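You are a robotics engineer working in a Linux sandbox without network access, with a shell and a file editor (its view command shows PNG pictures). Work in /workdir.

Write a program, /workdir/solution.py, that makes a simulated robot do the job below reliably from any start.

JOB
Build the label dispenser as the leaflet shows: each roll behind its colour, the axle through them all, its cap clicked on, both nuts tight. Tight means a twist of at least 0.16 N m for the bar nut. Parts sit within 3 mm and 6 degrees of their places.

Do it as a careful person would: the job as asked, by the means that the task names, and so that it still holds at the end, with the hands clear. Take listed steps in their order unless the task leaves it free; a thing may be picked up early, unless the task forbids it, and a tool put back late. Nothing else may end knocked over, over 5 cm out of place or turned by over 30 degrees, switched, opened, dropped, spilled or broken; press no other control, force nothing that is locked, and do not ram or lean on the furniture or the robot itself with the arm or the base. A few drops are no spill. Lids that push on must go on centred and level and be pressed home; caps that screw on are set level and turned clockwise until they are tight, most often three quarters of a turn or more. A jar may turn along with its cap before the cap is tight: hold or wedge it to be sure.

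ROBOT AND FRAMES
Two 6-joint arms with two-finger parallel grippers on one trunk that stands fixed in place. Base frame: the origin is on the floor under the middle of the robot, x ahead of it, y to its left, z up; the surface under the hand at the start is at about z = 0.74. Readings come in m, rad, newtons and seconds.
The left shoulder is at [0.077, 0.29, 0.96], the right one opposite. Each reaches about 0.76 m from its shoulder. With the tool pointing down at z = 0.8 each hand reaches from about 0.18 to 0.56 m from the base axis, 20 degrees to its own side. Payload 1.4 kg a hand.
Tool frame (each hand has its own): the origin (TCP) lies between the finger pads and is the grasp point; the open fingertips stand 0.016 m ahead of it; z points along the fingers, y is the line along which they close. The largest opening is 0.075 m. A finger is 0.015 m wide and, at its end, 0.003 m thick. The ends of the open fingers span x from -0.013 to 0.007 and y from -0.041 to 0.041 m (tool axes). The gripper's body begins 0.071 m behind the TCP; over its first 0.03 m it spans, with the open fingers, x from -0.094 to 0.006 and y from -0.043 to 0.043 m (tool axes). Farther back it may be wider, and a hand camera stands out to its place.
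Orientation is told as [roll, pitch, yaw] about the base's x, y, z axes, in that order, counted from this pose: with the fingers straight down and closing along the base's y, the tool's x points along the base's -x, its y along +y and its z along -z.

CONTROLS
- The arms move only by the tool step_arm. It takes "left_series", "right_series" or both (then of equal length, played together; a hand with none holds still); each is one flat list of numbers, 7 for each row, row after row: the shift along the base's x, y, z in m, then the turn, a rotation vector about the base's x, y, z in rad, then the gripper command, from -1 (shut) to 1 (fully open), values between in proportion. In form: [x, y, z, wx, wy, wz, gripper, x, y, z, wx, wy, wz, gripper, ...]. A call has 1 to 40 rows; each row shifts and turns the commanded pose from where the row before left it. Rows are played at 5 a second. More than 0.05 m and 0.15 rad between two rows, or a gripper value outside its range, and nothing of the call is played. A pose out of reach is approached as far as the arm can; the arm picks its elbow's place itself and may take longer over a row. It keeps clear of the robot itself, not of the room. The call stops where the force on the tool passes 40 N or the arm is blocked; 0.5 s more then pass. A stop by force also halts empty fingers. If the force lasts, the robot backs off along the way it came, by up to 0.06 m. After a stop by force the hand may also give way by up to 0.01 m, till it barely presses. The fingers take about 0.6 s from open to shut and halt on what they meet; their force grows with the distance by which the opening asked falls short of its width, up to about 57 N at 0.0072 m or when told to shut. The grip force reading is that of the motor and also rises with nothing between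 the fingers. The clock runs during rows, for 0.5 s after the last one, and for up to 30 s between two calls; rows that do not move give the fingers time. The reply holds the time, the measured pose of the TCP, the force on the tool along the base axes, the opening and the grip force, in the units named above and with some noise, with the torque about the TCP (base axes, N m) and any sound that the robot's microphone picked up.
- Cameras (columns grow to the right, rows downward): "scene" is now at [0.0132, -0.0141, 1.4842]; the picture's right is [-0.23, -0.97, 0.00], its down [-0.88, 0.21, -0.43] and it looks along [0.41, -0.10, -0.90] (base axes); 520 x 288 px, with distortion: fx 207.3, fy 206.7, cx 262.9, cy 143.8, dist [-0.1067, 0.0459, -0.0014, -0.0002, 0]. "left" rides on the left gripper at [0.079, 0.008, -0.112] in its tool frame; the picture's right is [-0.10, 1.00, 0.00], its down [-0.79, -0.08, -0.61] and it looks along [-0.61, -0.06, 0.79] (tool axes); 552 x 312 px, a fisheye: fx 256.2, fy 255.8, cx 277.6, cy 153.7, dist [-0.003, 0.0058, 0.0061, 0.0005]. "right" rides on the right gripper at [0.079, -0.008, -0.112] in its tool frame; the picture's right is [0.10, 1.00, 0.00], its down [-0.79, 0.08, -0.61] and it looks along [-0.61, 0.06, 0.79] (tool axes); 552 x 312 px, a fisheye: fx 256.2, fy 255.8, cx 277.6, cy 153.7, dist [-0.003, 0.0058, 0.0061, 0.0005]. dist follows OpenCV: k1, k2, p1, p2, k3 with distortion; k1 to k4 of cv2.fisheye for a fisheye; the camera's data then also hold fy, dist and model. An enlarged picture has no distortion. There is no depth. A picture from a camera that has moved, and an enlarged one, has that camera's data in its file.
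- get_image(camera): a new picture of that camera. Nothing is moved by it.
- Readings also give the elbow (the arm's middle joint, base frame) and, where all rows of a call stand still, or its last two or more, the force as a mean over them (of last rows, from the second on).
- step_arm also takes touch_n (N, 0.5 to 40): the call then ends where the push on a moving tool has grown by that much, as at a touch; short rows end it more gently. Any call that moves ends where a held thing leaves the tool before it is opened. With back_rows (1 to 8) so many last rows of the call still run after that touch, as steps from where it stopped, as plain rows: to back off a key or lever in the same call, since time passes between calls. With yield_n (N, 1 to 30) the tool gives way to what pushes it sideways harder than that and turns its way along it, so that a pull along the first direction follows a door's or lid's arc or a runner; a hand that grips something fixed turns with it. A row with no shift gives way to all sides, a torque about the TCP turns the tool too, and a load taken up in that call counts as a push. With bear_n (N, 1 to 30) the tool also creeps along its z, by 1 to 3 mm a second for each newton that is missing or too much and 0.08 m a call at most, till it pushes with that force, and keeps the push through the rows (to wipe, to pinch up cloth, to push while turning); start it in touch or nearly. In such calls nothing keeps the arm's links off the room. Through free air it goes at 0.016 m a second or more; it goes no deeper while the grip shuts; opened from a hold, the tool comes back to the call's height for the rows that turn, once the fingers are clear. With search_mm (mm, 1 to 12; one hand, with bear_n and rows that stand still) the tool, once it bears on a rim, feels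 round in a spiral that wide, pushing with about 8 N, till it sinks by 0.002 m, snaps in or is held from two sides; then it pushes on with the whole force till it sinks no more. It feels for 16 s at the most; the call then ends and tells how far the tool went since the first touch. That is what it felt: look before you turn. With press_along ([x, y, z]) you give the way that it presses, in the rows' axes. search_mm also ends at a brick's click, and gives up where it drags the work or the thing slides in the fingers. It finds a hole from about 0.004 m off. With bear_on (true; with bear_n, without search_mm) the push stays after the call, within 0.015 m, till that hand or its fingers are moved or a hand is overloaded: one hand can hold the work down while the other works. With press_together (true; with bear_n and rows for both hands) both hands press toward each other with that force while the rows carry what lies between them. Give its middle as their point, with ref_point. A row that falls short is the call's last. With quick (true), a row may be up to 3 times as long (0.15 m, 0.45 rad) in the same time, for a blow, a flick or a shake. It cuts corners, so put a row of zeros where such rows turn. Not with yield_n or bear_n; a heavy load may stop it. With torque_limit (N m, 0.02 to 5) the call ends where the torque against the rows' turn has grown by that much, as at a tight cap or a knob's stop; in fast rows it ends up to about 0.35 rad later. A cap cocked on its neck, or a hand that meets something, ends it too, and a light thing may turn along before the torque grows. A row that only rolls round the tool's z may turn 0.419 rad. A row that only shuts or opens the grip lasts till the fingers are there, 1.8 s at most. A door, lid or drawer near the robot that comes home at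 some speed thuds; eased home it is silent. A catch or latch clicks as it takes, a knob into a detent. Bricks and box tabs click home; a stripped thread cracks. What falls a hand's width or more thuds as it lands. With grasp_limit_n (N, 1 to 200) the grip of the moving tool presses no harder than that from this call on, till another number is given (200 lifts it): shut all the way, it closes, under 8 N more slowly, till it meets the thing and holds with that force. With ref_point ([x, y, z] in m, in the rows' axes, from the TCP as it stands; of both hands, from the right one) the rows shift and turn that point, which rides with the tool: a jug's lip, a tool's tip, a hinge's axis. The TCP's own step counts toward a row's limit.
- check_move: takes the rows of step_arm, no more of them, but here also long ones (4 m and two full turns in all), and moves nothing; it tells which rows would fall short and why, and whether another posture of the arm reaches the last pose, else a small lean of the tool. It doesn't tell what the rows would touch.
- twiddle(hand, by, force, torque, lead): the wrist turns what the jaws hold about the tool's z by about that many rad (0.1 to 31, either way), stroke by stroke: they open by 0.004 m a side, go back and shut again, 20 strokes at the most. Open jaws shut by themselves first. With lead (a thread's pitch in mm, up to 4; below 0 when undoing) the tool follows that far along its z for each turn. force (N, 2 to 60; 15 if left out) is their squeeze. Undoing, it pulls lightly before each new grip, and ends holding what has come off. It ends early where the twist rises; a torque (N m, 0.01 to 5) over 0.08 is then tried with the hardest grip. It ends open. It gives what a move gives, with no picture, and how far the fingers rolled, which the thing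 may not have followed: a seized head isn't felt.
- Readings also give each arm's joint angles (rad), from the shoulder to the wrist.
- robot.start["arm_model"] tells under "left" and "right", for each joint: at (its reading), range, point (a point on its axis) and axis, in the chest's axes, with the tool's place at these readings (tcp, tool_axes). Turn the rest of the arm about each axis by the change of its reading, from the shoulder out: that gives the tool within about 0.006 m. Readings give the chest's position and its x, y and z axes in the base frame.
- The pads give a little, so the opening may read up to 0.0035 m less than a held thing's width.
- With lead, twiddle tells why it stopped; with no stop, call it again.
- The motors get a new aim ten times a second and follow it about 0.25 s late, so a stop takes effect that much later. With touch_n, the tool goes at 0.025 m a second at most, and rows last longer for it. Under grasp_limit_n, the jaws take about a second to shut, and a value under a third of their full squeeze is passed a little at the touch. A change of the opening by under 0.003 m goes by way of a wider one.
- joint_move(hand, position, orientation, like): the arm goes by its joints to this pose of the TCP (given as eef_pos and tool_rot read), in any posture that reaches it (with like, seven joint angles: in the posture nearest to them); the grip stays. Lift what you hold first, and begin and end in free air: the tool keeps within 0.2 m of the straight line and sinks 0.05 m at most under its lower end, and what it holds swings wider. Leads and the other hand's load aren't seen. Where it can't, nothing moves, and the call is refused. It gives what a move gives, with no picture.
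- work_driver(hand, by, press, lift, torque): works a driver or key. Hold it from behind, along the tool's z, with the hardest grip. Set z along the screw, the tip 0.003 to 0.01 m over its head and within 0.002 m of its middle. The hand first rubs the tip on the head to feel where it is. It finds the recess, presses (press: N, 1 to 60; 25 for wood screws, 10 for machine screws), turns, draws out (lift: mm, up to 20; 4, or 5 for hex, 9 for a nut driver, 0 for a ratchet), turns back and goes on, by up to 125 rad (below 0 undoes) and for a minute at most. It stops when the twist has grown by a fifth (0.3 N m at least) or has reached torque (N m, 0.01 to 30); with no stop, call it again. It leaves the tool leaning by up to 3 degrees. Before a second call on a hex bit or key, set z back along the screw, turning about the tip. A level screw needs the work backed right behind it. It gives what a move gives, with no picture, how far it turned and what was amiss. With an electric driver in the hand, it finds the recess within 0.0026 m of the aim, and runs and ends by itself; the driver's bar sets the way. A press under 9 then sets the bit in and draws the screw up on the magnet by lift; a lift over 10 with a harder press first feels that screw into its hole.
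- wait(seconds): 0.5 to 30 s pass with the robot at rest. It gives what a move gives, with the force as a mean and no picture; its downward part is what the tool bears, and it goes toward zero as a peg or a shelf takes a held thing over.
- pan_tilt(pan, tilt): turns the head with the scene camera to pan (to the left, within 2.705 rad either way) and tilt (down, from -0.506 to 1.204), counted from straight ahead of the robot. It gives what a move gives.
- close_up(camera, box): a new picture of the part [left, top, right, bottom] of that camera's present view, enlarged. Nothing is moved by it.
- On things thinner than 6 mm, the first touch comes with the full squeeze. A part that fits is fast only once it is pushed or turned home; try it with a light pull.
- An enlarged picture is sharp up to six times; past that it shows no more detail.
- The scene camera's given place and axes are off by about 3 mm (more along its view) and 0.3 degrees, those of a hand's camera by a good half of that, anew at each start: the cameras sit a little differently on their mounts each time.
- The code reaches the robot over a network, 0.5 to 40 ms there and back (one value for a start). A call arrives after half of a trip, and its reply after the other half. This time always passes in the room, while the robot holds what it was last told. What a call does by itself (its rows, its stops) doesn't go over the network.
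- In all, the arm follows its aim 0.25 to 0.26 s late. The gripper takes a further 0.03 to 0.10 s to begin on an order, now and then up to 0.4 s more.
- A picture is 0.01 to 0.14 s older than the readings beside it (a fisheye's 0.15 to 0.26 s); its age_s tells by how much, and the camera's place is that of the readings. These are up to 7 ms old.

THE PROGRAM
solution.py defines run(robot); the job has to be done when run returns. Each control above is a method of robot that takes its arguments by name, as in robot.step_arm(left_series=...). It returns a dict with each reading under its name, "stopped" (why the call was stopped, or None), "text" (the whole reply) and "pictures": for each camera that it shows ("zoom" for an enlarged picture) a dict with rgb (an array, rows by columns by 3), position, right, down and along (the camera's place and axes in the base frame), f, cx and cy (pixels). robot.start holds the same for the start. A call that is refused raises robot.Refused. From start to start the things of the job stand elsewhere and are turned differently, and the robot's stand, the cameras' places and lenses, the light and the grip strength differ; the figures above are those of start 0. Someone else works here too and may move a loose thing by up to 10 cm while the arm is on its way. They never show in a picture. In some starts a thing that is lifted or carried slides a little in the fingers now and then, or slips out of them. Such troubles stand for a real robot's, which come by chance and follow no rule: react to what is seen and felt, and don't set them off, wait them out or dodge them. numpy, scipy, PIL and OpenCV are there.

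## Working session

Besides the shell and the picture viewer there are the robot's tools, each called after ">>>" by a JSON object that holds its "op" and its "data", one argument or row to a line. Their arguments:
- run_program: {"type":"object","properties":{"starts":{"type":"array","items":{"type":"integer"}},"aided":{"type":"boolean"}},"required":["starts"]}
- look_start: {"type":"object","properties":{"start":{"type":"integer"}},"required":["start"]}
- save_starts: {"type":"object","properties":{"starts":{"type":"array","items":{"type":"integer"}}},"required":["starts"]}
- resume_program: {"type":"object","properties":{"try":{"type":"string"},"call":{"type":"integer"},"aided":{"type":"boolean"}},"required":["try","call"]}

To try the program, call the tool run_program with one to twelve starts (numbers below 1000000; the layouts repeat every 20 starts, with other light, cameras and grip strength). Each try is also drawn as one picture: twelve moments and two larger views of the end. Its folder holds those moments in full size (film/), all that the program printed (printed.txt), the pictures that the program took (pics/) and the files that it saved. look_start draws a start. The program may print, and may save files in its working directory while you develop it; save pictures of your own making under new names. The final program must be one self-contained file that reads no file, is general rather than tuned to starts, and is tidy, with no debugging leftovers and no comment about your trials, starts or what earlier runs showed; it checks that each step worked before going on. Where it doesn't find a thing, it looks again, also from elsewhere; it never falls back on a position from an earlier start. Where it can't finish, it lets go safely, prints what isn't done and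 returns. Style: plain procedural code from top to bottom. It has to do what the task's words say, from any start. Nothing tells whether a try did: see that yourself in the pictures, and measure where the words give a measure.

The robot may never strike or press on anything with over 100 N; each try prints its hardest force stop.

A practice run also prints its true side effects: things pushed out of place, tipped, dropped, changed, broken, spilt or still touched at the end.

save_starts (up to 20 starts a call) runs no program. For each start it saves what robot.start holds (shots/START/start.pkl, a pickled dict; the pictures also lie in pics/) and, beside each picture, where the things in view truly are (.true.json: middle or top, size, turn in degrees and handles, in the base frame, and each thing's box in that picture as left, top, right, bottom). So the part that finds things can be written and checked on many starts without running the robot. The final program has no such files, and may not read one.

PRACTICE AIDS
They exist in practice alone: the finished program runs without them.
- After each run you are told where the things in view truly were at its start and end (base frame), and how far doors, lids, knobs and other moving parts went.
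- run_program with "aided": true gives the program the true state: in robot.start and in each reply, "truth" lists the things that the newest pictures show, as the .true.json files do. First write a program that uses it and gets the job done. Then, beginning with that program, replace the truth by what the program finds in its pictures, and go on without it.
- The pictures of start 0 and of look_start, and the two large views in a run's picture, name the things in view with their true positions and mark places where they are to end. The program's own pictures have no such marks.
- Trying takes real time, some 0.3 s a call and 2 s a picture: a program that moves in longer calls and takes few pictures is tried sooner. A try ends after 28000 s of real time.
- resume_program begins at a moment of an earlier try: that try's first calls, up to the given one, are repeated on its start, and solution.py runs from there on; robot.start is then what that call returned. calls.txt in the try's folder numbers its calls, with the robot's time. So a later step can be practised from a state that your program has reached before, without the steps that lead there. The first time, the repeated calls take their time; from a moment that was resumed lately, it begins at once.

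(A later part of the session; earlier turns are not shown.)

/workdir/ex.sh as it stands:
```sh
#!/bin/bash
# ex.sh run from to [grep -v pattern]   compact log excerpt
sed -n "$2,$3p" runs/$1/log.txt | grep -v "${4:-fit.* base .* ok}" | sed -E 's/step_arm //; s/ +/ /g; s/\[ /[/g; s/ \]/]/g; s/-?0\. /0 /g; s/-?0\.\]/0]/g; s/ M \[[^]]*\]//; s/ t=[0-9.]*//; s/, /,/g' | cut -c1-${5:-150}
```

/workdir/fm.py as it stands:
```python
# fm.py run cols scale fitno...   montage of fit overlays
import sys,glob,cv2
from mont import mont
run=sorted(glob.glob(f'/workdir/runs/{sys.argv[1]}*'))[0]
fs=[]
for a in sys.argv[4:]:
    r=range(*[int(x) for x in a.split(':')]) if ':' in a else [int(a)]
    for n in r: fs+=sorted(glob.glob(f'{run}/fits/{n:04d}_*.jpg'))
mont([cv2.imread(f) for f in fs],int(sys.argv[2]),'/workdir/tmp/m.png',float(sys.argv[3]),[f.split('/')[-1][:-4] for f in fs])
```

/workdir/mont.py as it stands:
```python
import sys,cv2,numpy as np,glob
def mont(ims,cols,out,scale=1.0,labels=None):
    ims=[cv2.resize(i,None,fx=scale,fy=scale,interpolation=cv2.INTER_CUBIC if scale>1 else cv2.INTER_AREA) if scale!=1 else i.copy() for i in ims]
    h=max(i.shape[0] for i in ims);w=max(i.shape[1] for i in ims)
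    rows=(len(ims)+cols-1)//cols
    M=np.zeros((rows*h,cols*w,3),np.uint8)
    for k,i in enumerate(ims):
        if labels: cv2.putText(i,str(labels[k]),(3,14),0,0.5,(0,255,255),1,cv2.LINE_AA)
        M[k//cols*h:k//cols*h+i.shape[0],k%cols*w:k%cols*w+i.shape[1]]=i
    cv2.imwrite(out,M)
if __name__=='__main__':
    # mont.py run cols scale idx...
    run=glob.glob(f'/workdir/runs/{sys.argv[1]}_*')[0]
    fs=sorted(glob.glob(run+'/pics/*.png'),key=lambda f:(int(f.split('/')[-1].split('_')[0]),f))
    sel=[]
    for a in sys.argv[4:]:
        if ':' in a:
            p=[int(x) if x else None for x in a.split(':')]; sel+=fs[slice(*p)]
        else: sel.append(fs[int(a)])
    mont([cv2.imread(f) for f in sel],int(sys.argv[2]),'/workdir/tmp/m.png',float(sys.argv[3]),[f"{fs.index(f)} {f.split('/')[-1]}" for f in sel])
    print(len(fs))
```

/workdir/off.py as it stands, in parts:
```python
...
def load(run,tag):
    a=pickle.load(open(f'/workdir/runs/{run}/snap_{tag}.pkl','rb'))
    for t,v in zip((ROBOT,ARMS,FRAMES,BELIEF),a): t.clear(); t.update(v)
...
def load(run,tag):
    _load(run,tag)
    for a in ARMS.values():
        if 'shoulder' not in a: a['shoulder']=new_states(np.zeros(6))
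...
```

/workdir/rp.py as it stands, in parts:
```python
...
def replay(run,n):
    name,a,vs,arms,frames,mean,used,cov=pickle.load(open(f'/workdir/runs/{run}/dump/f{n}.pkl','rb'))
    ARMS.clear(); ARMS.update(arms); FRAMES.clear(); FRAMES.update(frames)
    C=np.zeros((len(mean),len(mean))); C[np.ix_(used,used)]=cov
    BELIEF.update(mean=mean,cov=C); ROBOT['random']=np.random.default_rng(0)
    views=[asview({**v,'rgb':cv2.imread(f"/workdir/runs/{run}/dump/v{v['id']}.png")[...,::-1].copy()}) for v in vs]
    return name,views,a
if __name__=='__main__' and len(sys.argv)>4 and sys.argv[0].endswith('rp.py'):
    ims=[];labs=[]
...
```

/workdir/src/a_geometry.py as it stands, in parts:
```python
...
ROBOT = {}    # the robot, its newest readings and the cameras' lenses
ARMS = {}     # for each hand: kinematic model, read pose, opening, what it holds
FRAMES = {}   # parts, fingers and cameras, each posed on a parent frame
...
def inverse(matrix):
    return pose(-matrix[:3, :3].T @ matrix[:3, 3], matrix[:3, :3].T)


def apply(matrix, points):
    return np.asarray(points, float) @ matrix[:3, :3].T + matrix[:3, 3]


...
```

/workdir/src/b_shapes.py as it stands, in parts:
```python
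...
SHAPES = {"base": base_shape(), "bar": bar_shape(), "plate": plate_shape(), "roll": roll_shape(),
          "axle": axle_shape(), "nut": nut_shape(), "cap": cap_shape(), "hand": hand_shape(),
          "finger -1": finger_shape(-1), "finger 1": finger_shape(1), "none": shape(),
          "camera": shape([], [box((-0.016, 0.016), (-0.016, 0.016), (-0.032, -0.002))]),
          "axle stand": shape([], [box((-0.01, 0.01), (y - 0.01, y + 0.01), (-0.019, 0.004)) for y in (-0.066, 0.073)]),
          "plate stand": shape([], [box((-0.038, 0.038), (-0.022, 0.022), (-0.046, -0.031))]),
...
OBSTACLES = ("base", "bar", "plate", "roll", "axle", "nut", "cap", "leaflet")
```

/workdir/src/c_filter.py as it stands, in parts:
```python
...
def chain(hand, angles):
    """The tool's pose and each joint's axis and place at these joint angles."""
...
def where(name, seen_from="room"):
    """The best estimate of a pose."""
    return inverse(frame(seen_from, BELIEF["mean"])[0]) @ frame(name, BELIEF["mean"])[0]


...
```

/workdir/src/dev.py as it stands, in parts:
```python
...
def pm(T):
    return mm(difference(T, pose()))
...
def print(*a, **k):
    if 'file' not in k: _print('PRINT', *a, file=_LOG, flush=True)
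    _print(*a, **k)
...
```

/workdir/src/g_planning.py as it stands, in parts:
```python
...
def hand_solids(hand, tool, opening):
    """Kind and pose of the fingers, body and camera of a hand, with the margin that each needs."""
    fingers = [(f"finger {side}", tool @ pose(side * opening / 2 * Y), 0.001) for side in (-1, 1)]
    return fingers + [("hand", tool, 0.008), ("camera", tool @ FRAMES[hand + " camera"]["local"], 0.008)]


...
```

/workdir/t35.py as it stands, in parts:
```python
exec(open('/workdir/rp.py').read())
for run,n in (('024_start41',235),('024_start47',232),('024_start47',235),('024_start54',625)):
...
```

>>> {"op": "run_program", "data": {
  "starts": [61,67,71,68,60,62,63,65,66,69,72,73]
}}

```text
start 61: the program ran to its end; ended at 1367 s after 1088 calls; force stops 0; side effects: none; picture: runs/025_start61/film.png
truly, at the start (base frame, m): end plate middle [0.307, 0.232, 0.787], turned -90.0 degrees; divider middle [0.307, 0.306, 0.787], turned -90.0 degrees; divider middle [0.307, 0.084, 0.787], turned -90.0 degrees; divider middle [0.307, 0.195, 0.787], turned -90.0 degrees; divider middle [0.307, 0.269, 0.787], turned -90.0 degrees; divider middle [0.307, 0.158, 0.787], turned -90.0 degrees; end plate middle [0.307, 0.121, 0.787], turned -90.0 degrees; red label roll middle [0.282, -0.475, 0.779], turned -51.0 degrees; orange label roll middle [0.397, -0.315, 0.779], turned -51.0 degrees; yellow label roll middle [0.282, -0.395, 0.779], turned -51.0 degrees; green label roll middle [0.282, -0.315, 0.779], turned -51.0 degrees; blue label roll middle [0.397, -0.475, 0.779], turned -51.0 degrees; purple label roll middle [0.397, -0.395, 0.779], turned -51.0 degrees; axle middle [0.417, -0.104, 0.768], turned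 -19.0 degrees; guide bar middle [0.469, -0.1, 0.765], turned -90.0 degrees; axle cap middle [0.442, 0.157, 0.759], turned -110.0 degrees
truly, at the end (base frame, m): end plate middle [0.333, 0.002, 0.793], turned -90.0 degrees; divider middle [0.333, -0.032, 0.793], turned -90.0 degrees; divider middle [0.333, -0.168, 0.793], turned -90.0 degrees; divider middle [0.333, -0.1, 0.793], turned -90.0 degrees; divider middle [0.333, -0.066, 0.793], turned -90.0 degrees; divider middle [0.333, -0.134, 0.793], turned -90.0 degrees; end plate middle [0.333, -0.202, 0.793], turned -90.0 degrees; red label roll middle [0.333, -0.016, 0.801], turned 0.0 degrees; orange label roll middle [0.333, -0.05, 0.801], turned 0.0 degrees; yellow label roll middle [0.333, -0.083, 0.801], turned 0.0 degrees; green label roll middle [0.333, -0.118, 0.801], turned 0.0 degrees; blue label roll middle [0.333, -0.151, 0.801], turned 0.0 degrees; purple label roll middle [0.333, -0.184, 0.801], turned 0.0 degrees; axle middle [0.333, -0.103, 0.8], turned 0.0 degrees; guide bar middle [0.28, -0.1, 0.779], turned -90.0 degrees; axle cap middle [0.332, 0.015, 0.8], turned 0.0 degrees
The dispenser is built.

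start 67: the program ran to its end; ended at 1313 s after 1022 calls; force stops 0; side effects: none; picture: runs/025_start67/film.png
truly, at the start (base frame, m): end plate middle [0.357, 0.232, 0.787], turned -90.0 degrees; divider middle [0.357, 0.306, 0.787], turned -90.0 degrees; divider middle [0.357, 0.084, 0.787], turned -90.0 degrees; divider middle [0.357, 0.195, 0.787], turned -90.0 degrees; divider middle [0.357, 0.269, 0.787], turned -90.0 degrees; divider middle [0.357, 0.158, 0.787], turned -90.0 degrees; end plate middle [0.357, 0.121, 0.787], turned -90.0 degrees; red label roll middle [0.332, -0.475, 0.779], turned -51.0 degrees; orange label roll middle [0.447, -0.315, 0.779], turned -51.0 degrees; yellow label roll middle [0.332, -0.395, 0.779], turned -51.0 degrees; green label roll middle [0.332, -0.315, 0.779], turned -51.0 degrees; blue label roll middle [0.447, -0.475, 0.779], turned -51.0 degrees; purple label roll middle [0.447, -0.395, 0.779], turned -51.0 degrees; axle middle [0.467, -0.104, 0.768], turned -19.0 degrees; guide bar middle [0.519, -0.1, 0.765], turned -90.0 degrees; axle cap middle [0.5, 0.076, 0.759], turned -97.0 degrees
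truly, at the end (base frame, m): end plate middle [0.383, 0.002, 0.793], turned -90.0 degrees; divider middle [0.383, -0.032, 0.793], turned -90.0 degrees; divider middle [0.383, -0.168, 0.793], turned -90.0 degrees; divider middle [0.383, -0.099, 0.793], turned -90.0 degrees; divider middle [0.383, -0.066, 0.793], turned -90.0 degrees; divider middle [0.383, -0.134, 0.793], turned -90.0 degrees; end plate middle [0.383, -0.202, 0.793], turned -90.0 degrees; red label roll middle [0.383, -0.014, 0.801], turned 0.0 degrees; orange label roll middle [0.383, -0.049, 0.801], turned 0.0 degrees; yellow label roll middle [0.383, -0.082, 0.801], turned 0.0 degrees; green label roll middle [0.383, -0.117, 0.801], turned 0.0 degrees; blue label roll middle [0.383, -0.15, 0.801], turned 0.0 degrees; purple label roll middle [0.382, -0.184, 0.801], turned 0.0 degrees; axle middle [0.383, -0.104, 0.8], turned 0.0 degrees; guide bar middle [0.331, -0.099, 0.779], turned -90.0 degrees; axle cap middle [0.383, 0.015, 0.8], turned -180.0 degrees
The dispenser is built.

start 71: the program ran to its end; ended at 1345 s after 1101 calls; force stops 0; side effects: none; picture: runs/025_start71/film.png
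truly, at the start (base frame, m): end plate middle [0.307, 0.182, 0.787], turned -90.0 degrees; divider middle [0.307, 0.256, 0.787], turned -90.0 degrees; divider middle [0.307, 0.034, 0.787], turned -90.0 degrees; divider middle [0.307, 0.145, 0.787], turned -90.0 degrees; divider middle [0.307, 0.219, 0.787], turned -90.0 degrees; divider middle [0.307, 0.108, 0.787], turned -90.0 degrees; end plate middle [0.307, 0.071, 0.787], turned -90.0 degrees; red label roll middle [0.282, -0.525, 0.779], turned -51.0 degrees; orange label roll middle [0.397, -0.365, 0.779], turned -51.0 degrees; yellow label roll middle [0.282, -0.445, 0.779], turned -51.0 degrees; green label roll middle [0.282, -0.365, 0.779], turned -51.0 degrees; blue label roll middle [0.397, -0.525, 0.779], turned -51.0 degrees; purple label roll middle [0.397, -0.445, 0.779], turned -51.0 degrees; axle middle [0.417, -0.154, 0.768], turned -19.0 degrees; guide bar middle [0.469, -0.15, 0.765], turned -90.0 degrees; axle cap middle [0.421, 0.002, 0.759], turned -1.0 degrees
truly, at the end (base frame, m): end plate middle [0.334, -0.049, 0.793], turned -90.0 degrees; divider middle [0.333, -0.083, 0.793], turned -90.0 degrees; divider middle [0.333, -0.218, 0.793], turned -90.0 degrees; divider middle [0.333, -0.15, 0.793], turned -90.0 degrees; divider middle [0.333, -0.116, 0.793], turned -90.0 degrees; divider middle [0.333, -0.184, 0.793], turned -90.0 degrees; end plate middle [0.333, -0.252, 0.793], turned -90.0 degrees; red label roll middle [0.333, -0.065, 0.801], turned 0.0 degrees; orange label roll middle [0.333, -0.1, 0.801], turned 0.0 degrees; yellow label roll middle [0.333, -0.134, 0.801], turned 0.0 degrees; green label roll middle [0.333, -0.168, 0.801], turned 0.0 degrees; blue label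 roll middle [0.333, -0.199, 0.801], turned 0.0 degrees; purple label roll middle [0.333, -0.234, 0.801], turned 0.0 degrees; axle middle [0.333, -0.154, 0.8], turned 180.0 degrees; guide bar middle [0.28, -0.149, 0.779], turned -90.0 degrees; axle cap middle [0.334, -0.035, 0.8], turned 180.0 degrees
The dispenser is built.

start 68: the program ran to its end; ended at 1434 s after 1203 calls; force stops 0; side effects: none; picture: runs/025_start68/film.png
truly, at the start (base frame, m): end plate middle [0.357, 0.182, 0.787], turned -90.0 degrees; divider middle [0.357, 0.256, 0.787], turned -90.0 degrees; divider middle [0.357, 0.034, 0.787], turned -90.0 degrees; divider middle [0.357, 0.145, 0.787], turned -90.0 degrees; divider middle [0.357, 0.219, 0.787], turned -90.0 degrees; divider middle [0.357, 0.108, 0.787], turned -90.0 degrees; end plate middle [0.357, 0.071, 0.787], turned -90.0 degrees; red label roll middle [0.332, -0.525, 0.779], turned -51.0 degrees; orange label roll middle [0.447, -0.365, 0.779], turned -51.0 degrees; yellow label roll middle [0.332, -0.445, 0.779], turned -51.0 degrees; green label roll middle [0.332, -0.365, 0.779], turned -51.0 degrees; blue label roll middle [0.447, -0.525, 0.779], turned -51.0 degrees; purple label roll middle [0.447, -0.445, 0.779], turned -51.0 degrees; axle middle [0.467, -0.154, 0.768], turned -19.0 degrees; guide bar middle [0.519, -0.15, 0.765], turned -90.0 degrees; axle cap middle [0.482, 0.07, 0.759], turned -90.0 degrees
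truly, at the end (base frame, m): end plate middle [0.383, -0.048, 0.793], turned -90.0 degrees; divider middle [0.383, -0.081, 0.793], turned -90.0 degrees; divider middle [0.383, -0.218, 0.793], turned -90.0 degrees; divider middle [0.383, -0.15, 0.793], turned -90.0 degrees; divider middle [0.383, -0.116, 0.793], turned -90.0 degrees; divider middle [0.383, -0.183, 0.793], turned -90.0 degrees; end plate middle [0.383, -0.25, 0.793], turned -90.0 degrees; red label roll middle [0.383, -0.066, 0.801], turned 0.0 degrees; orange label roll middle [0.383, -0.099, 0.801], turned 0.0 degrees; yellow label roll middle [0.383, -0.133, 0.801], turned 0.0 degrees; green label roll middle [0.383, -0.167, 0.801], turned 0.0 degrees; blue label roll middle [0.383, -0.202, 0.801], turned 0.0 degrees; purple label roll middle [0.383, -0.234, 0.801], turned 0.0 degrees; axle middle [0.383, -0.154, 0.8], turned 1.0 degrees; guide bar middle [0.331, -0.15, 0.779], turned -90.0 degrees; axle cap middle [0.383, -0.035, 0.8], turned 180.0 degrees
Trying again: the roll 5 does not go into its seat.
Trying again: the cap does not click on.
The dispenser is built.

start 60: the program ran to its end; ended at 1588 s after 1254 calls; force stops 0; side effects: none; picture: runs/025_start60/film.png
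truly, at the start (base frame, m): end plate middle [0.307, 0.232, 0.787], turned -90.0 degrees; divider middle [0.307, 0.306, 0.787], turned -90.0 degrees; divider middle [0.307, 0.084, 0.787], turned -90.0 degrees; divider middle [0.307, 0.195, 0.787], turned -90.0 degrees; divider middle [0.307, 0.269, 0.787], turned -90.0 degrees; divider middle [0.307, 0.158, 0.787], turned -90.0 degrees; end plate middle [0.307, 0.121, 0.787], turned -90.0 degrees; red label roll middle [0.282, -0.475, 0.779], turned -51.0 degrees; orange label roll middle [0.397, -0.315, 0.779], turned -51.0 degrees; yellow label roll middle [0.282, -0.395, 0.779], turned -51.0 degrees; green label roll middle [0.282, -0.315, 0.779], turned -51.0 degrees; blue label roll middle [0.397, -0.475, 0.779], turned -51.0 degrees; purple label roll middle [0.397, -0.395, 0.779], turned -51.0 degrees; axle middle [0.417, -0.104, 0.768], turned -19.0 degrees; guide bar middle [0.469, -0.1, 0.765], turned -90.0 degrees; axle cap middle [0.412, 0.089, 0.759], turned -138.0 degrees
truly, at the end (base frame, m): end plate middle [0.333, 0.001, 0.793], turned -90.0 degrees; divider middle [0.333, -0.032, 0.793], turned -90.0 degrees; divider middle [0.332, -0.168, 0.793], turned -90.0 degrees; divider middle [0.332, -0.1, 0.793], turned -90.0 degrees; divider middle [0.333, -0.066, 0.793], turned -90.0 degrees; divider middle [0.332, -0.134, 0.793], turned -90.0 degrees; end plate middle [0.331, -0.202, 0.793], turned -90.0 degrees; red label roll middle [0.333, -0.017, 0.801], turned 0.0 degrees; orange label roll middle [0.333, -0.048, 0.801], turned 0.0 degrees; yellow label roll middle [0.332, -0.083, 0.801], turned 0.0 degrees; green label roll middle [0.332, -0.118, 0.801], turned 0.0 degrees; blue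 label roll middle [0.332, -0.151, 0.801], turned 0.0 degrees; purple label roll middle [0.332, -0.184, 0.801], turned 0.0 degrees; axle middle [0.332, -0.105, 0.8], turned -125.0 degrees; guide bar middle [0.28, -0.099, 0.779], turned -90.0 degrees; axle cap middle [0.333, 0.014, 0.8], turned 0.0 degrees
Trying again: the bar slipped out of the right hand.
The dispenser is built.

start 62: the program ran to its end; ended at 1280 s after 994 calls; force stops 0; side effects: none; picture: runs/025_start62/film.png
truly, at the start (base frame, m): end plate middle [0.307, 0.282, 0.787], turned -90.0 degrees; divider middle [0.307, 0.356, 0.787], turned -90.0 degrees; divider middle [0.307, 0.134, 0.787], turned -90.0 degrees; divider middle [0.307, 0.245, 0.787], turned -90.0 degrees; divider middle [0.307, 0.319, 0.787], turned -90.0 degrees; divider middle [0.307, 0.208, 0.787], turned -90.0 degrees; end plate middle [0.307, 0.171, 0.787], turned -90.0 degrees; red label roll middle [0.282, -0.425, 0.779], turned -51.0 degrees; orange label roll middle [0.397, -0.265, 0.779], turned -51.0 degrees; yellow label roll middle [0.282, -0.345, 0.779], turned -51.0 degrees; green label roll middle [0.282, -0.265, 0.779], turned -51.0 degrees; blue label roll middle [0.397, -0.425, 0.779], turned -51.0 degrees; purple label roll middle [0.397, -0.345, 0.779], turned -51.0 degrees; axle middle [0.417, -0.054, 0.768], turned -19.0 degrees; guide bar middle [0.469, -0.05, 0.765], turned -90.0 degrees; axle cap middle [0.451, 0.154, 0.759], turned 100.0 degrees
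truly, at the end (base frame, m): end plate middle [0.332, -0.152, 0.793], turned -90.0 degrees; divider middle [0.333, 0.019, 0.793], turned -90.0 degrees; divider middle [0.333, -0.118, 0.793], turned -90.0 degrees; divider middle [0.333, -0.05, 0.793], turned -90.0 degrees; divider middle [0.333, -0.017, 0.793], turned -90.0 degrees; divider middle [0.333, -0.084, 0.793], turned -90.0 degrees; end plate middle [0.333, 0.052, 0.793], turned -90.0 degrees; red label roll middle [0.333, 0.034, 0.801], turned 0.0 degrees; orange label roll middle [0.333, 0.001, 0.801], turned 0.0 degrees; yellow label roll middle [0.332, -0.033, 0.801], turned 0.0 degrees; green label roll middle [0.332, -0.067, 0.801], turned 0.0 degrees; blue label roll middle [0.332, -0.101, 0.801], turned 0.0 degrees; purple label roll middle [0.332, -0.134, 0.801], turned 0.0 degrees; axle middle [0.333, -0.054, 0.8], turned -178.0 degrees; guide bar middle [0.28, -0.049, 0.779], turned -90.0 degrees; axle cap middle [0.333, 0.065, 0.8], turned 0.0 degrees
Trying again: the nut 1 is not where it was.
Trying again: the end plate 1 is not where it was.
The dispenser is built.

start 63: the program ran to its end; ended at 1246 s after 997 calls; force stops 0; side effects: none; picture: runs/025_start63/film.png
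truly, at the start (base frame, m): end plate middle [0.307, 0.332, 0.787], turned -90.0 degrees; divider middle [0.307, 0.406, 0.787], turned -90.0 degrees; divider middle [0.307, 0.184, 0.787], turned -90.0 degrees; divider middle [0.307, 0.295, 0.787], turned -90.0 degrees; divider middle [0.307, 0.369, 0.787], turned -90.0 degrees; divider middle [0.307, 0.258, 0.787], turned -90.0 degrees; end plate middle [0.307, 0.221, 0.787], turned -90.0 degrees; red label roll middle [0.282, -0.375, 0.779], turned -51.0 degrees; orange label roll middle [0.397, -0.215, 0.779], turned -51.0 degrees; yellow label roll middle [0.282, -0.295, 0.779], turned -51.0 degrees; green label roll middle [0.282, -0.215, 0.779], turned -51.0 degrees; blue label roll middle [0.397, -0.375, 0.779], turned -51.0 degrees; purple label roll middle [0.397, -0.295, 0.779], turned -51.0 degrees; axle middle [0.417, -0.004, 0.768], turned -19.0 degrees; guide bar middle [0.469, 0.0, 0.765], turned -90.0 degrees; axle cap middle [0.432, 0.16, 0.759], turned 33.0 degrees
truly, at the end (base frame, m): end plate middle [0.333, 0.102, 0.793], turned -90.0 degrees; divider middle [0.333, 0.068, 0.793], turned -90.0 degrees; divider middle [0.333, -0.068, 0.793], turned -90.0 degrees; divider middle [0.333, 0.0, 0.793], turned -90.0 degrees; divider middle [0.333, 0.034, 0.793], turned -90.0 degrees; divider middle [0.333, -0.034, 0.793], turned -90.0 degrees; end plate middle [0.333, -0.101, 0.793], turned -90.0 degrees; red label roll middle [0.333, 0.085, 0.801], turned 0.0 degrees; orange label roll middle [0.333, 0.052, 0.801], turned 0.0 degrees; yellow label roll middle [0.333, 0.017, 0.801], turned 0.0 degrees; green label roll middle [0.333, -0.017, 0.801], turned 0.0 degrees; blue label roll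 middle [0.333, -0.051, 0.801], turned 0.0 degrees; purple label roll middle [0.333, -0.083, 0.801], turned 0.0 degrees; axle middle [0.333, -0.003, 0.8], turned 3.0 degrees; guide bar middle [0.281, 0.001, 0.779], turned -90.0 degrees; axle cap middle [0.333, 0.116, 0.8], turned 180.0 degrees
The dispenser is built.

start 65: the program ran to its end; ended at 1225 s after 918 calls; force stops 0; side effects: none; picture: runs/025_start65/film.png
truly, at the start (base frame, m): end plate middle [0.357, 0.282, 0.787], turned -90.0 degrees; divider middle [0.357, 0.356, 0.787], turned -90.0 degrees; divider middle [0.357, 0.134, 0.787], turned -90.0 degrees; divider middle [0.357, 0.245, 0.787], turned -90.0 degrees; divider middle [0.357, 0.319, 0.787], turned -90.0 degrees; divider middle [0.357, 0.208, 0.787], turned -90.0 degrees; end plate middle [0.357, 0.171, 0.787], turned -90.0 degrees; red label roll middle [0.332, -0.425, 0.779], turned -51.0 degrees; orange label roll middle [0.447, -0.265, 0.779], turned -51.0 degrees; yellow label roll middle [0.332, -0.345, 0.779], turned -51.0 degrees; green label roll middle [0.332, -0.265, 0.779], turned -51.0 degrees; blue label roll middle [0.447, -0.425, 0.779], turned -51.0 degrees; purple label roll middle [0.447, -0.345, 0.779], turned -51.0 degrees; axle middle [0.467, -0.054, 0.768], turned -19.0 degrees; guide bar middle [0.519, -0.05, 0.765], turned -90.0 degrees; axle cap middle [0.485, 0.129, 0.759], turned -104.0 degrees
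truly, at the end (base frame, m): end plate middle [0.383, 0.052, 0.793], turned -90.0 degrees; divider middle [0.383, 0.019, 0.793], turned -90.0 degrees; divider middle [0.383, -0.117, 0.793], turned -90.0 degrees; divider middle [0.383, -0.049, 0.793], turned -90.0 degrees; divider middle [0.383, -0.015, 0.793], turned -90.0 degrees; divider middle [0.383, -0.083, 0.793], turned -90.0 degrees; end plate middle [0.383, -0.151, 0.793], turned -90.0 degrees; red label roll middle [0.383, 0.035, 0.801], turned 0.0 degrees; orange label roll middle [0.383, 0.0, 0.801], turned 0.0 degrees; yellow label roll middle [0.383, -0.033, 0.801], turned 0.0 degrees; green label roll middle [0.383, -0.068, 0.801], turned 0.0 degrees; blue label roll middle [0.383, -0.101, 0.801], turned 0.0 degrees; purple label roll middle [0.382, -0.133, 0.801], turned 0.0 degrees; axle middle [0.383, -0.053, 0.8], turned -175.0 degrees; guide bar middle [0.33, -0.049, 0.779], turned -90.0 degrees; axle cap middle [0.383, 0.066, 0.8], turned 0.0 degrees
The dispenser is built.

start 66: the program ran to its end; ended at 1343 s after 1104 calls; force stops 0; side effects: none; picture: runs/025_start66/film.png
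truly, at the start (base frame, m): end plate middle [0.407, 0.232, 0.787], turned -90.0 degrees; divider middle [0.407, 0.306, 0.787], turned -90.0 degrees; divider middle [0.407, 0.084, 0.787], turned -90.0 degrees; divider middle [0.407, 0.195, 0.787], turned -90.0 degrees; divider middle [0.407, 0.269, 0.787], turned -90.0 degrees; divider middle [0.407, 0.158, 0.787], turned -90.0 degrees; end plate middle [0.407, 0.121, 0.787], turned -90.0 degrees; red label roll middle [0.382, -0.475, 0.779], turned -51.0 degrees; orange label roll middle [0.497, -0.315, 0.779], turned -51.0 degrees; yellow label roll middle [0.382, -0.395, 0.779], turned -51.0 degrees; green label roll middle [0.382, -0.315, 0.779], turned -51.0 degrees; blue label roll middle [0.497, -0.475, 0.779], turned -51.0 degrees; purple label roll middle [0.497, -0.395, 0.779], turned -51.0 degrees; axle middle [0.517, -0.104, 0.768], turned -19.0 degrees; guide bar middle [0.569, -0.1, 0.765], turned -90.0 degrees; axle cap middle [0.532, 0.099, 0.759], turned 139.0 degrees
truly, at the end (base frame, m): end plate middle [0.434, 0.002, 0.793], turned -90.0 degrees; divider middle [0.434, -0.031, 0.793], turned -90.0 degrees; divider middle [0.433, -0.167, 0.793], turned -90.0 degrees; divider middle [0.433, -0.099, 0.793], turned -90.0 degrees; divider middle [0.434, -0.065, 0.793], turned -90.0 degrees; divider middle [0.433, -0.133, 0.793], turned -90.0 degrees; end plate middle [0.432, -0.2, 0.793], turned -90.0 degrees; red label roll middle [0.433, -0.015, 0.801], turned 0.0 degrees; orange label roll middle [0.433, -0.048, 0.801], turned 0.0 degrees; yellow label roll middle [0.433, -0.083, 0.801], turned 0.0 degrees; green label roll middle [0.433, -0.117, 0.801], turned 0.0 degrees; blue label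 roll middle [0.433, -0.15, 0.801], turned 0.0 degrees; purple label roll middle [0.433, -0.183, 0.801], turned 0.0 degrees; axle middle [0.433, -0.103, 0.8], turned 180.0 degrees; guide bar middle [0.382, -0.099, 0.779], turned -90.0 degrees; axle cap middle [0.434, 0.016, 0.8], turned 0.0 degrees
Trying again: the cap does not click on.
The dispenser is built.

start 69: the program ran to its end; ended at 1215 s after 982 calls; force stops 0; side effects: none; picture: runs/025_start69/film.png
truly, at the start (base frame, m): end plate middle [0.357, 0.332, 0.787], turned -90.0 degrees; divider middle [0.357, 0.406, 0.787], turned -90.0 degrees; divider middle [0.357, 0.184, 0.787], turned -90.0 degrees; divider middle [0.357, 0.295, 0.787], turned -90.0 degrees; divider middle [0.357, 0.369, 0.787], turned -90.0 degrees; divider middle [0.357, 0.258, 0.787], turned -90.0 degrees; end plate middle [0.357, 0.221, 0.787], turned -90.0 degrees; red label roll middle [0.332, -0.375, 0.779], turned -51.0 degrees; orange label roll middle [0.447, -0.215, 0.779], turned -51.0 degrees; yellow label roll middle [0.332, -0.295, 0.779], turned -51.0 degrees; green label roll middle [0.332, -0.215, 0.779], turned -51.0 degrees; blue label roll middle [0.447, -0.375, 0.779], turned -51.0 degrees; purple label roll middle [0.447, -0.295, 0.779], turned -51.0 degrees; axle middle [0.467, -0.004, 0.768], turned -19.0 degrees; guide bar middle [0.519, 0.0, 0.765], turned -90.0 degrees; axle cap middle [0.48, 0.161, 0.759], turned 180.0 degrees
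truly, at the end (base frame, m): end plate middle [0.383, 0.103, 0.793], turned -90.0 degrees; divider middle [0.382, 0.069, 0.793], turned -90.0 degrees; divider middle [0.381, -0.068, 0.793], turned -90.0 degrees; divider middle [0.382, 0.001, 0.793], turned -90.0 degrees; divider middle [0.382, 0.034, 0.793], turned -90.0 degrees; divider middle [0.382, -0.033, 0.793], turned -90.0 degrees; end plate middle [0.381, -0.101, 0.793], turned -90.0 degrees; red label roll middle [0.382, 0.085, 0.801], turned 0.0 degrees; orange label roll middle [0.382, 0.051, 0.801], turned 0.0 degrees; yellow label roll middle [0.382, 0.017, 0.801], turned 0.0 degrees; green label roll middle [0.382, -0.017, 0.801], turned 0.0 degrees; blue label roll middle [0.382, -0.05, 0.801], turned 0.0 degrees; purple label roll middle [0.382, -0.084, 0.801], turned 0.0 degrees; axle middle [0.382, -0.003, 0.8], turned 180.0 degrees; guide bar middle [0.329, 0.001, 0.779], turned -90.0 degrees; axle cap middle [0.383, 0.116, 0.8], turned 0.0 degrees
The dispenser is built.

start 72: the program ran to its end; ended at 1857 s after 1153 calls; force stops 1, the hardest at 45 N; side effects: none; picture: runs/025_start72/film.png
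truly, at the start (base frame, m): end plate middle [0.357, 0.332, 0.787], turned -90.0 degrees; divider middle [0.357, 0.406, 0.787], turned -90.0 degrees; divider middle [0.357, 0.184, 0.787], turned -90.0 degrees; divider middle [0.357, 0.295, 0.787], turned -90.0 degrees; divider middle [0.357, 0.369, 0.787], turned -90.0 degrees; divider middle [0.357, 0.258, 0.787], turned -90.0 degrees; end plate middle [0.357, 0.221, 0.787], turned -90.0 degrees; red label roll middle [0.332, -0.375, 0.779], turned -51.0 degrees; orange label roll middle [0.447, -0.215, 0.779], turned -51.0 degrees; yellow label roll middle [0.332, -0.295, 0.779], turned -51.0 degrees; green label roll middle [0.332, -0.215, 0.779], turned -51.0 degrees; blue label roll middle [0.447, -0.375, 0.779], turned -51.0 degrees; purple label roll middle [0.447, -0.295, 0.779], turned -51.0 degrees; axle middle [0.467, -0.004, 0.768], turned -19.0 degrees; guide bar middle [0.519, 0.0, 0.765], turned -90.0 degrees; axle cap middle [0.466, 0.262, 0.759], turned -36.0 degrees
truly, at the end (base frame, m): end plate middle [0.383, 0.104, 0.793], turned -90.0 degrees; divider middle [0.383, 0.058, 0.8], turned -90.0 degrees; divider middle [0.385, -0.177, 0.79], turned -90.0 degrees; divider middle [0.385, -0.098, 0.813], turned -90.0 degrees; divider middle [0.385, -0.067, 0.821], turned -90.0 degrees; divider middle [0.385, -0.14, 0.802], turned -90.0 degrees; end plate middle [0.385, -0.207, 0.783], turned -90.0 degrees; red label roll middle [0.383, 0.082, 0.801], turned 0.0 degrees; orange label roll middle [0.385, -0.042, 0.828], turned 90.0 degrees; yellow label roll middle [0.385, -0.084, 0.82], turned 89.0 degrees; green label roll middle [0.385, -0.12, 0.808], turned 90.0 degrees; blue label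 roll middle [0.385, -0.164, 0.795], turned 90.0 degrees; purple label roll middle [0.385, -0.192, 0.787], turned 89.0 degrees; axle middle [0.385, -0.122, 0.814], turned -91.0 degrees; guide bar middle [0.33, 0.0, 0.779], turned -90.0 degrees; axle cap middle [0.466, 0.262, 0.759], turned -36.0 degrees
Trying again: the left hand was stopped: stopped in row 2 (left hand): the force on the tool passed its limit at 45 N (the readings are from after the stop); the commanded pose is now the measured one.
Trying again: the cap does not click on.
Trying again: the axle is not where it was.
Trying again: the axle is not where it was.
Trying again: the axle is not where it was.
Giving up: the axle is not where it was.
Not done: cap.

start 73: the program ran to its end; ended at 1266 s after 1001 calls; force stops 0; side effects: none; picture: runs/025_start73/film.png
truly, at the start (base frame, m): end plate middle [0.407, 0.332, 0.787], turned -90.0 degrees; divider middle [0.407, 0.406, 0.787], turned -90.0 degrees; divider middle [0.407, 0.184, 0.787], turned -90.0 degrees; divider middle [0.407, 0.295, 0.787], turned -90.0 degrees; divider middle [0.407, 0.369, 0.787], turned -90.0 degrees; divider middle [0.407, 0.258, 0.787], turned -90.0 degrees; end plate middle [0.407, 0.221, 0.787], turned -90.0 degrees; red label roll middle [0.382, -0.375, 0.779], turned -51.0 degrees; orange label roll middle [0.497, -0.215, 0.779], turned -51.0 degrees; yellow label roll middle [0.382, -0.295, 0.779], turned -51.0 degrees; green label roll middle [0.382, -0.215, 0.779], turned -51.0 degrees; blue label roll middle [0.497, -0.375, 0.779], turned -51.0 degrees; purple label roll middle [0.497, -0.295, 0.779], turned -51.0 degrees; axle middle [0.517, -0.004, 0.768], turned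 -19.0 degrees; guide bar middle [0.569, 0.0, 0.765], turned -90.0 degrees; axle cap middle [0.542, 0.173, 0.759], turned 93.0 degrees
truly, at the end (base frame, m): end plate middle [0.432, 0.103, 0.793], turned -90.0 degrees; divider middle [0.432, 0.068, 0.793], turned -90.0 degrees; divider middle [0.432, -0.068, 0.793], turned -90.0 degrees; divider middle [0.432, 0.0, 0.793], turned -90.0 degrees; divider middle [0.433, 0.034, 0.793], turned -90.0 degrees; divider middle [0.432, -0.034, 0.793], turned -90.0 degrees; end plate middle [0.432, -0.101, 0.793], turned -90.0 degrees; red label roll middle [0.432, 0.084, 0.801], turned 0.0 degrees; orange label roll middle [0.432, 0.051, 0.801], turned 0.0 degrees; yellow label roll middle [0.432, 0.016, 0.801], turned 0.0 degrees; green label roll middle [0.432, -0.017, 0.801], turned 0.0 degrees; blue label roll middle [0.432, -0.051, 0.801], turned 0.0 degrees; purple label roll middle [0.432, -0.084, 0.801], turned 180.0 degrees; axle middle [0.432, -0.003, 0.8], turned 180.0 degrees; guide bar middle [0.38, 0.001, 0.779], turned -90.0 degrees; axle cap middle [0.433, 0.115, 0.8], turned 180.0 degrees
Trying again: the roll 5 does not sit right.
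The dispenser is built.
```

```bash
cd /workdir; grep -n "PRINT\|SNAP s1[6-8]\|>> click_cap" runs/025_start72/log.txt | cut -c1-120; n=$(grep -n "SNAP s17" runs/025_start72/log.txt | cut -d: -f1); ./ex.sh 025_start72 $n $((n+75)) | sed 's/stops so far.*//' | cut -c1-150
```

```text
1753:SNAP s16 call 857 wall 1791 cpu 117
1917:SNAP s17 call 969 wall 2009 cpu 127
1918:>> click_cap
1956:PRINT Trying again: the left hand was stopped: stopped in row 2 (left hand): the force on the tool passed its limit
1960:>> click_cap
2008:PRINT Trying again: the cap does not click on.
2053:>> click_cap
2063:PRINT Trying again: the axle is not where it was.
2065:>> click_cap
2163:PRINT Trying again: the axle is not where it was.
2166:>> click_cap
2261:PRINT Trying again: the axle is not where it was.
2263:>> click_cap
2312:PRINT Giving up: the axle is not where it was.
2317:PRINT Not done: cap.
SNAP s17 call 969 wall 2009 cpu 127
>> click_cap
>> plan_route cap [0 115. 30 -90 0 0] . . . 0.0
 plan left 1.91 False from [459.86 262.21 768.97 0.21 -43.18 -0.04] to [380.12 122.45 809.03 -46.88 25.08 78.] 0.3
>> take cap .
#970 left n=11 d=[219.91 -230.62 -96.08 -3.03 -44.62 -1.31] p [0.4598,0.2596,0.8679] F [-3.8,0.8,0.5] gap 0.04 
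 fit740 cap ['l'] ok 0.79 105 0.241 moved [-0.3 -0.3 -0.1 0 0.2 0]
#972 left n=5 d=[0.51 0.59 -60.84 -0.24 -0.07 0.56] p [0.4613,0.2605,0.8101] F [1.0,-0.3,1.6] gap 0.04 
>> steer left . . 0.003
 fit741 cap ['l'] ok 0.745 102 1.83 moved [1.7 -0.8 -0.5 -0.6 -0.4 -0.1]
 fit742 cap ['l'] ok 0.804 102 1.34 moved [2.4 -0.8 -0.8 -0.6 -0.5 0]
 fit743 cap ['l'] ok 0.804 102 0.532 moved [2.6 -0.8 -0.9 -0.6 -0.5 0]
 steer -> 1.68
#974 left n=5 d=[0.35 -0.48 -33.36 -0.59 -0.17 -0.42] p [0.462,0.2589,0.7766] F [-2.2,0.6,2.6] gap 0.04 
>> steer left . . 0.0015 2
 fit744 cap ['l'] ok 0.765 98 0.785 moved [-0.3 -0.5 -0.5 0.5 0.3 -0.1]
 steer -> 1.23
#976 left n=2 d=[0 0 0 0 0 0] {'grasp_limit_n': 200} p [0.4623,0.2594,0.7767] F [-0.8,-0.1,-0.2] gap 0.0228 
#977 left n=8 d=[0 0 97.39 0 0 0] p [0.4627,0.2594,0.8719] F [0.2,1.4,-3.0] gap 0.0228 
#978 left n=22 d=[-84.95 -114.92 11.91 -81.94 62.37 43.16] p [0.3785,0.1473,0.8832] F [2.6,1.5,-1.0] gap 0.0228 
 fit746 cap ['l','s'] ok 0.798 129 1.7 moved [0.1 0.9 -0.1 0 0 -0.3]
#981 left n=5 d=[-1.93 2.1 -68.87 -0.7 0.13 -0.24] p [0.3773,0.1494,0.815] F [-1.3,-0.1,2.6] gap 0.0228 
>> steer left . . 0.001 8
 fit748 cap ['l','s'] ok 0.776 134 1.91 moved [-0.2 0.8 0.7 3. 0 0.8]
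#984 left n=4 d=[-0.31 -5.53 -5.61 -2.52 -0.11 -0.83] p [0.3776,0.1451,0.812] F [-5.0,9.2,22.5] gap 0.0228 
 fit750 cap ['l','s'] ok 0.823 130 1.28 moved [-0.1 -0.1 0.4 -1.1 0 -0.2]
#987 left n=3 d=[-2.02 -3.64 -3.34 1.18 -0.95 -0.91] p [0.3772,0.1432,0.8104] F [-3.7,17.2,28.8] gap 0.0228 
 fit752 cap ['l','s'] ok 0.775 138 0.789 moved [0.1 0 -0.2 0 0 0]
#990 left n=3 d=[-2.34 -2.94 -1.88 0.5 -0.53 -1.2] p [0.376,0.1412,0.8082] F [-6.6,17.6,32.3] gap 0.0228 
 fit754 cap ['l','s'] ok 0.797 133 0.544 moved [0.1 -0.1 -0.2 0 0 0]
#993 left n=2 d=[-1.37 -1.48 0.43 -0.51 -0.64 -0.54] p [0.3747,0.1411,0.807] F [-6.1,16.3,33.2] gap 0.0228 
 fit756 cap ['l','s'] ok 0.823 130 0.579 moved [0 0.2 0.2 0.7 0 0.2]
#996 left n=2 d=[-0.68 -1.44 0.22 -1. -0.28 -0.44] p [0.3769,0.1429,0.8092] F [-2.8,7.1,17.8] gap 0.0228 
PRINT Trying again: the left hand was stopped: stopped in row 2 (left hand): the force on the tool passed its limit at 45 N (the readings are from aft
>> withdraw
#997 left n=6 d=[0 0 73.94 0 0 0] p [0.3744,0.14,0.8773] F [0.2,-0.3,-3.0] gap 0.0228 
#998 right n=5 d=[0 0 57.18 0 0 0] p [0.3781,-0.1168,0.8628] F [1.0,0.0,-4.9] gap 0.0228 
>> click_cap
#999 left n=2 d=[0 0 7.11 0 0 0] p [0.3741,0.1402,0.8847] F [0.6,0.8,-2.7] gap 0.0228 
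#1000 left n=2 d=[2.11 1.07 2.76 -1.04 -0.91 -0.06] p [0.3761,0.1414,0.8872] F [0.5,-0.5,-1.9] gap 0.0228 
 fit758 cap ['l','s'] ok 0.823 130 0.827 moved [0.3 -0.8 -1.1 -2.4 0 -0.6]
#1003 left n=5 d=[0.35 7.53 -72.42 1.95 -0.11 0.66] p [0.3763,0.149,0.8179] F [-0.8,0.4,1.0] gap 0.0228 
>> steer left . . 0.001 8
 fit760 cap ['l','s'] ok 0.785 135 1.56 moved [-0.2 0.4 0.7 1. 0 0.3]
#1006 left n=3 d=[0.82 -4.42 -7.54 -0.19 0.15 0.11] p [0.3766,0.1449,0.8104] F [-0.8,0.4,2.5] gap 0.0228 
 fit762 cap ['l','s'] ok 0.767 133 1.29 moved [-0.1 -0.2 0.3 -1. 0 -0.3]
#1009 left n=2 d=[-0.39 -2.24 0.17 0.71 0.18 0.11] p [0.3769,0.1425,0.8095] F [-2.1,0.7,-0.4] gap 0.0228 
 fit764 cap ['l','s'] ok 0.805 133 0.901 moved [0.1 -0.1 -0.4 -0.1 0 0]
 steer -> 0.87
>> press_cap 0.025
>> feel_along left . 0.025 0.003 0.003
#1012 left n=2 d=[-0.02 -2.99 0.18 0 0 0] p [0.3759,0.1401,0.8095] F [1.4,2.1,-1.7] gap 0.0228 
#1013 left n=2 d=[-0.02 -2.99 0.18 0 0 0] p [0.3762,0.1374,0.8104] F [2.1,0.4,-2.9] gap 0.0228 
#1014 left n=2 d=[-0.02 -2.99 0.18 0 0 0] p [0.3747,0.134,0.8113] F [3.5,1.3,-3.3] gap 0.0228 
#1015 left n=2 d=[-0.02 -2.99 0.18 0 0 0] p [0.375,0.1313,0.8113] F [-0.4,0.3,-2.5] gap 0.0228 
#1016 left n=2 d=[-0.02 -2.99 0.18 0 0 0] p [0.375,0.1287,0.8113] F [2.2,0.3,-1.8] gap 0.0228 
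#1017 left n=2 d=[-0.02 -2.99 0.18 0 0 0] p [0.3747,0.1255,0.8113] F [2.0,0.4,-1.5] gap 0.0228 
#1018 left n=2 d=[-0.02 -2.99 0.18 0 0 0] p [0.3748,0.1222,0.8109] F [2.0,1.4,-2.0] gap 0.0228 
#1019 left n=2 d=[-0.02 -2.99 0.18 0 0 0] p [0.3758,0.1195,0.8112] F [1.1,1.6,-1.1] gap 0.0228 
#1020 left n=2 d=[-0.02 -2.99 0.18 0 0 0] p [0.3762,0.1169,0.8111] F [-2.8,2.9,3.4] gap 0.0228 
 feel_along -> False
#1021 right n=2 d=[0 1. 0 0 0 0] p [0.3782,-0.1163,0.8635] F [1.7,0.0,-3.5] gap 0.0228 
#1022 left n=2 d=[0 -1.5 0 0 0 0] p [0.3764,0.1162,0.8108] F [-0.9,4.4,3.7] gap 0.0228 
#1023 right n=2 d=[0 1. 0 0 0 0] p [0.3782,-0.116,0.8638] F [-2.5,-2.3,-2.9] gap 0.0228 
#1024 left n=2 d=[0 -1.5 0 0 0 0] p [0.3764,0.1156,0.8109] F [-0.3,7.9,2.8] gap 0.0228 
#1025 right n=2 d=[0 1. 0 0 0 0] p [0.3785,-0.1156,0.864] F [-3.4,-5.2,-1.1] gap 0.0228 
```

View /workdir/runs/025_start72/film.png

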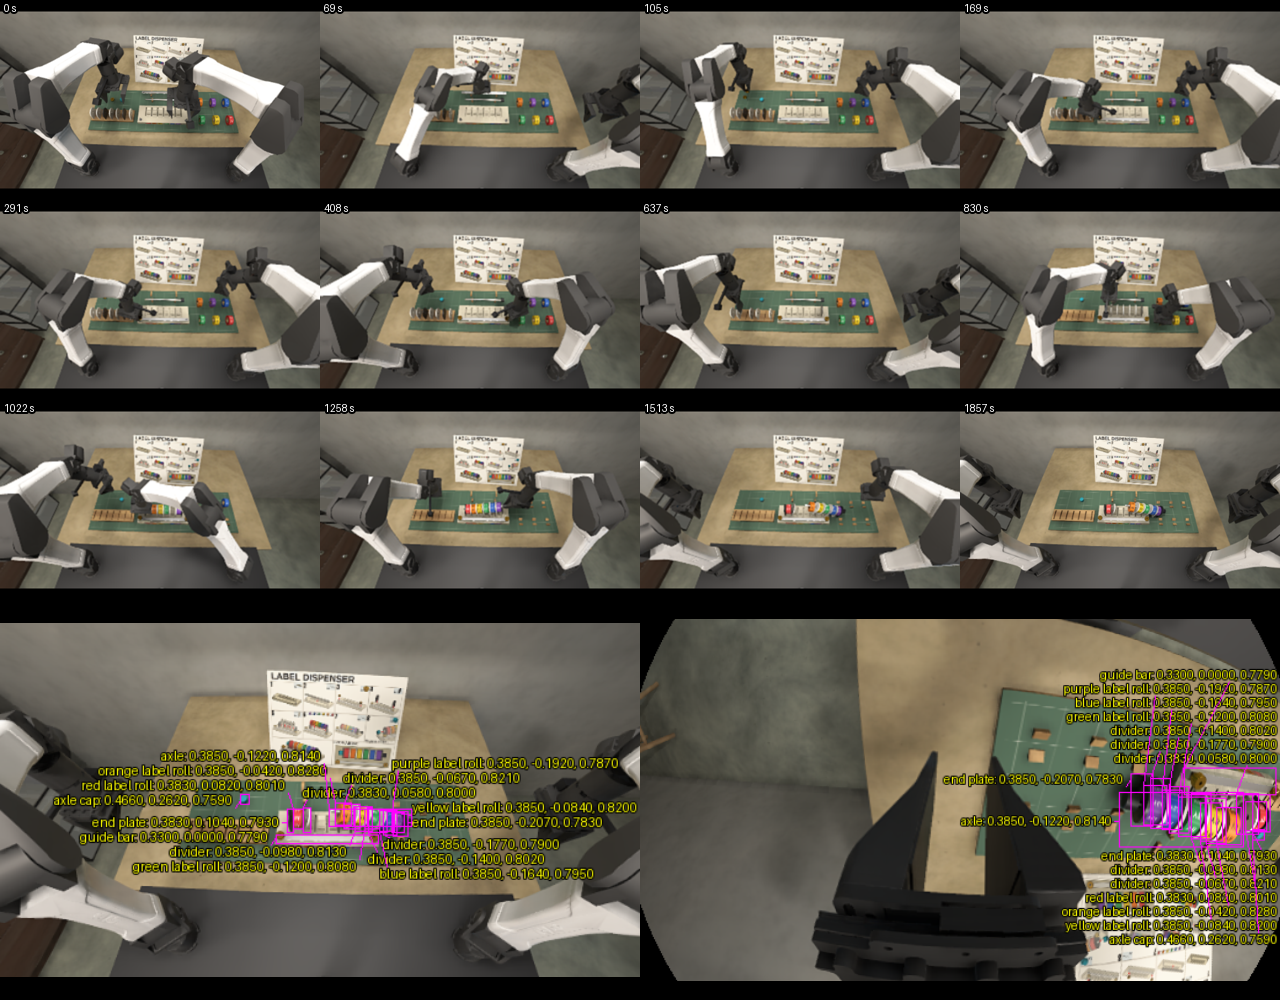

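```bash
cd /workdir && cat > t36.py <<'E'
exec(open('/workdir/rp.py').read())
def clear(hand,tool,opening,name):
    base=where('base'); out=[]
    things=[(o,e['kind'],where(o)) for o,e in FRAMES.items() if o!=name and e['kind'] in OBSTACLES and not e['lost']]+[(k,k,base@at) for k,at in stands]
    for kind,place,margin in hand_solids(hand,tool,opening):
        best=(9,None)
        for o,ok,op in things:
            rel=inverse(op)@place
            for a,b,r in ((kind,ok,rel),(ok,kind,inverse(rel))):
                P=apply(r,SHAPES[a]['points'])
                d=min((P@pl[:,:3].T+pl[:,3]).max(1).min() for pl in SHAPES[b]['planes'])
                if d<best[0]: best=(d,o)
        out.append(f"{kind}:{best[1]} {best[0]*1e3:.0f} (low {(apply(place,SHAPES[kind]['points'])[:,2].min()-base[2,3])*1e3:.0f})")
    return out
if __name__=='__main__' and sys.argv[0].endswith('t36.py'):
  for spec in sys.argv[1:]:
    run,n=spec.split('/'); load(run,'s0'); stands=ROBOT['stands']
    name,views,a=replay(run,int(n)); h=FRAMES[name]['parent']
    print(spec,name,pm(where(name,'base')),'tool',where(h,'base')[:3,3]*1e3,'z',where(h,'base')[:3,2],'x',where(h,'base')[:3,0])
    print('  ',clear(h,where(h),ARMS[h]['gap'],name)); print('   joints',(apply(inverse(where('base')),chain(h,ARMS[h]['angles'])[2])*1e3).round().tolist(),ARMS[h]['angles'])
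    print('   axle',pm(where('axle','base')))
E
python t36.py 025_start72/750 025_start72/754 025_start72/764 024_start54/636; python fm.py 025_start72 4 0.8 750 754; cat runs/025_start72/calls.txt | sed -n 984,988p | cut -c1-200; ls runs/025_start72/pics | tail -3
```

```text
025_start72/750 cap [  2.11 140.58  32.99 -76.1   58.12  59.62] tool [  0.84 147.27  37.  ] z [ 0.18 -0.76 -0.63] x [-0.17 -0.65  0.74]
   ['finger -1:end plate 2 20 (low 23)', 'finger 1:base 17 (low 10)', 'hand:plate stand 8 (low 0)', 'camera:base 100 (low 158)']
   joints [[-321.0, 301.0, 146.0], [-301.0, 301.0, 187.0], [-156.0, 301.0, 407.0], [-53.0, 301.0, 177.0], [8.0, 302.0, 120.0], [-22.0, 274.0, 86.0]] [-0.    0.58  2.38 -0.15  0.69  1.61]
   axle [ 0.71 -1.65 41.43  5.65 -0.41  0.03]
025_start72/754 cap [  1.32 138.56  29.67 -75.34  57.93  59.19] tool [  0.07 145.32  33.77] z [ 0.17 -0.74 -0.65] x [-0.18 -0.67  0.72]
   ['finger -1:end plate 2 18 (low 22)', 'finger 1:base 14 (low 9)', 'hand:plate stand 8 (low 0)', 'camera:base 97 (low 156)']
   joints [[-321.0, 301.0, 146.0], [-301.0, 300.0, 187.0], [-157.0, 298.0, 408.0], [-54.0, 296.0, 178.0], [8.0, 295.0, 121.0], [-22.0, 269.0, 86.0]] [ 0.02  0.58  2.38 -0.15  0.73  1.61]
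   axle [ 0.79 -1.76 41.26  5.64 -0.41  0.03]
025_start72/764 cap [  0.05 137.24  28.61 -75.84  58.34  58.29] tool [ -1.32 144.36  33.05] z [ 0.18 -0.73 -0.66] x [-0.18 -0.68  0.71]
   ['finger -1:end plate 2 17 (low 22)', 'finger 1:base 13 (low 10)', 'hand:plate stand 9 (low 1)', 'camera:axle 78 (low 156)']
   joints [[-321.0, 301.0, 146.0], [-301.0, 300.0, 187.0], [-161.0, 298.0, 410.0], [-56.0, 296.0, 181.0], [7.0, 295.0, 125.0], [-23.0, 269.0, 89.0]] [ 0.02  0.56  2.39 -0.16  0.74  1.61]
   axle [-1.77 -4.24 91.22  4.26 -0.07 -0.07]
024_start54/636 cap [  1.53 140.08  30.92 -76.18  58.    58.41] tool [  0.08 146.94  35.52] z [ 0.18 -0.75 -0.64] x [-0.19 -0.66  0.72]
   ['finger -1:axle 10 (low 24)', 'finger 1:axle 9 (low 10)', 'hand:plate stand 7 (low 1)', 'camera:base 96 (low 156)']
   joints [[-379.0, 349.0, 152.0], [-359.0, 346.0, 193.0], [-198.0, 322.0, 400.0], [-74.0, 303.0, 182.0], [-5.0, 293.0, 135.0], [-31.0, 271.0, 95.0]] [ 0.15  0.67  2.19 -0.21  0.77  1.81]
   axle [ 0.49 -2.27 30.58  0.23 -0.32 -0.03]
984 1202.1 s step_arm
985 1202.1 s close_up
986 1202.2 s close_up
987 1203.5 s step_arm
988 1203.5 s close_up
996_zoom.png
998_zoom.json
998_zoom.png
```

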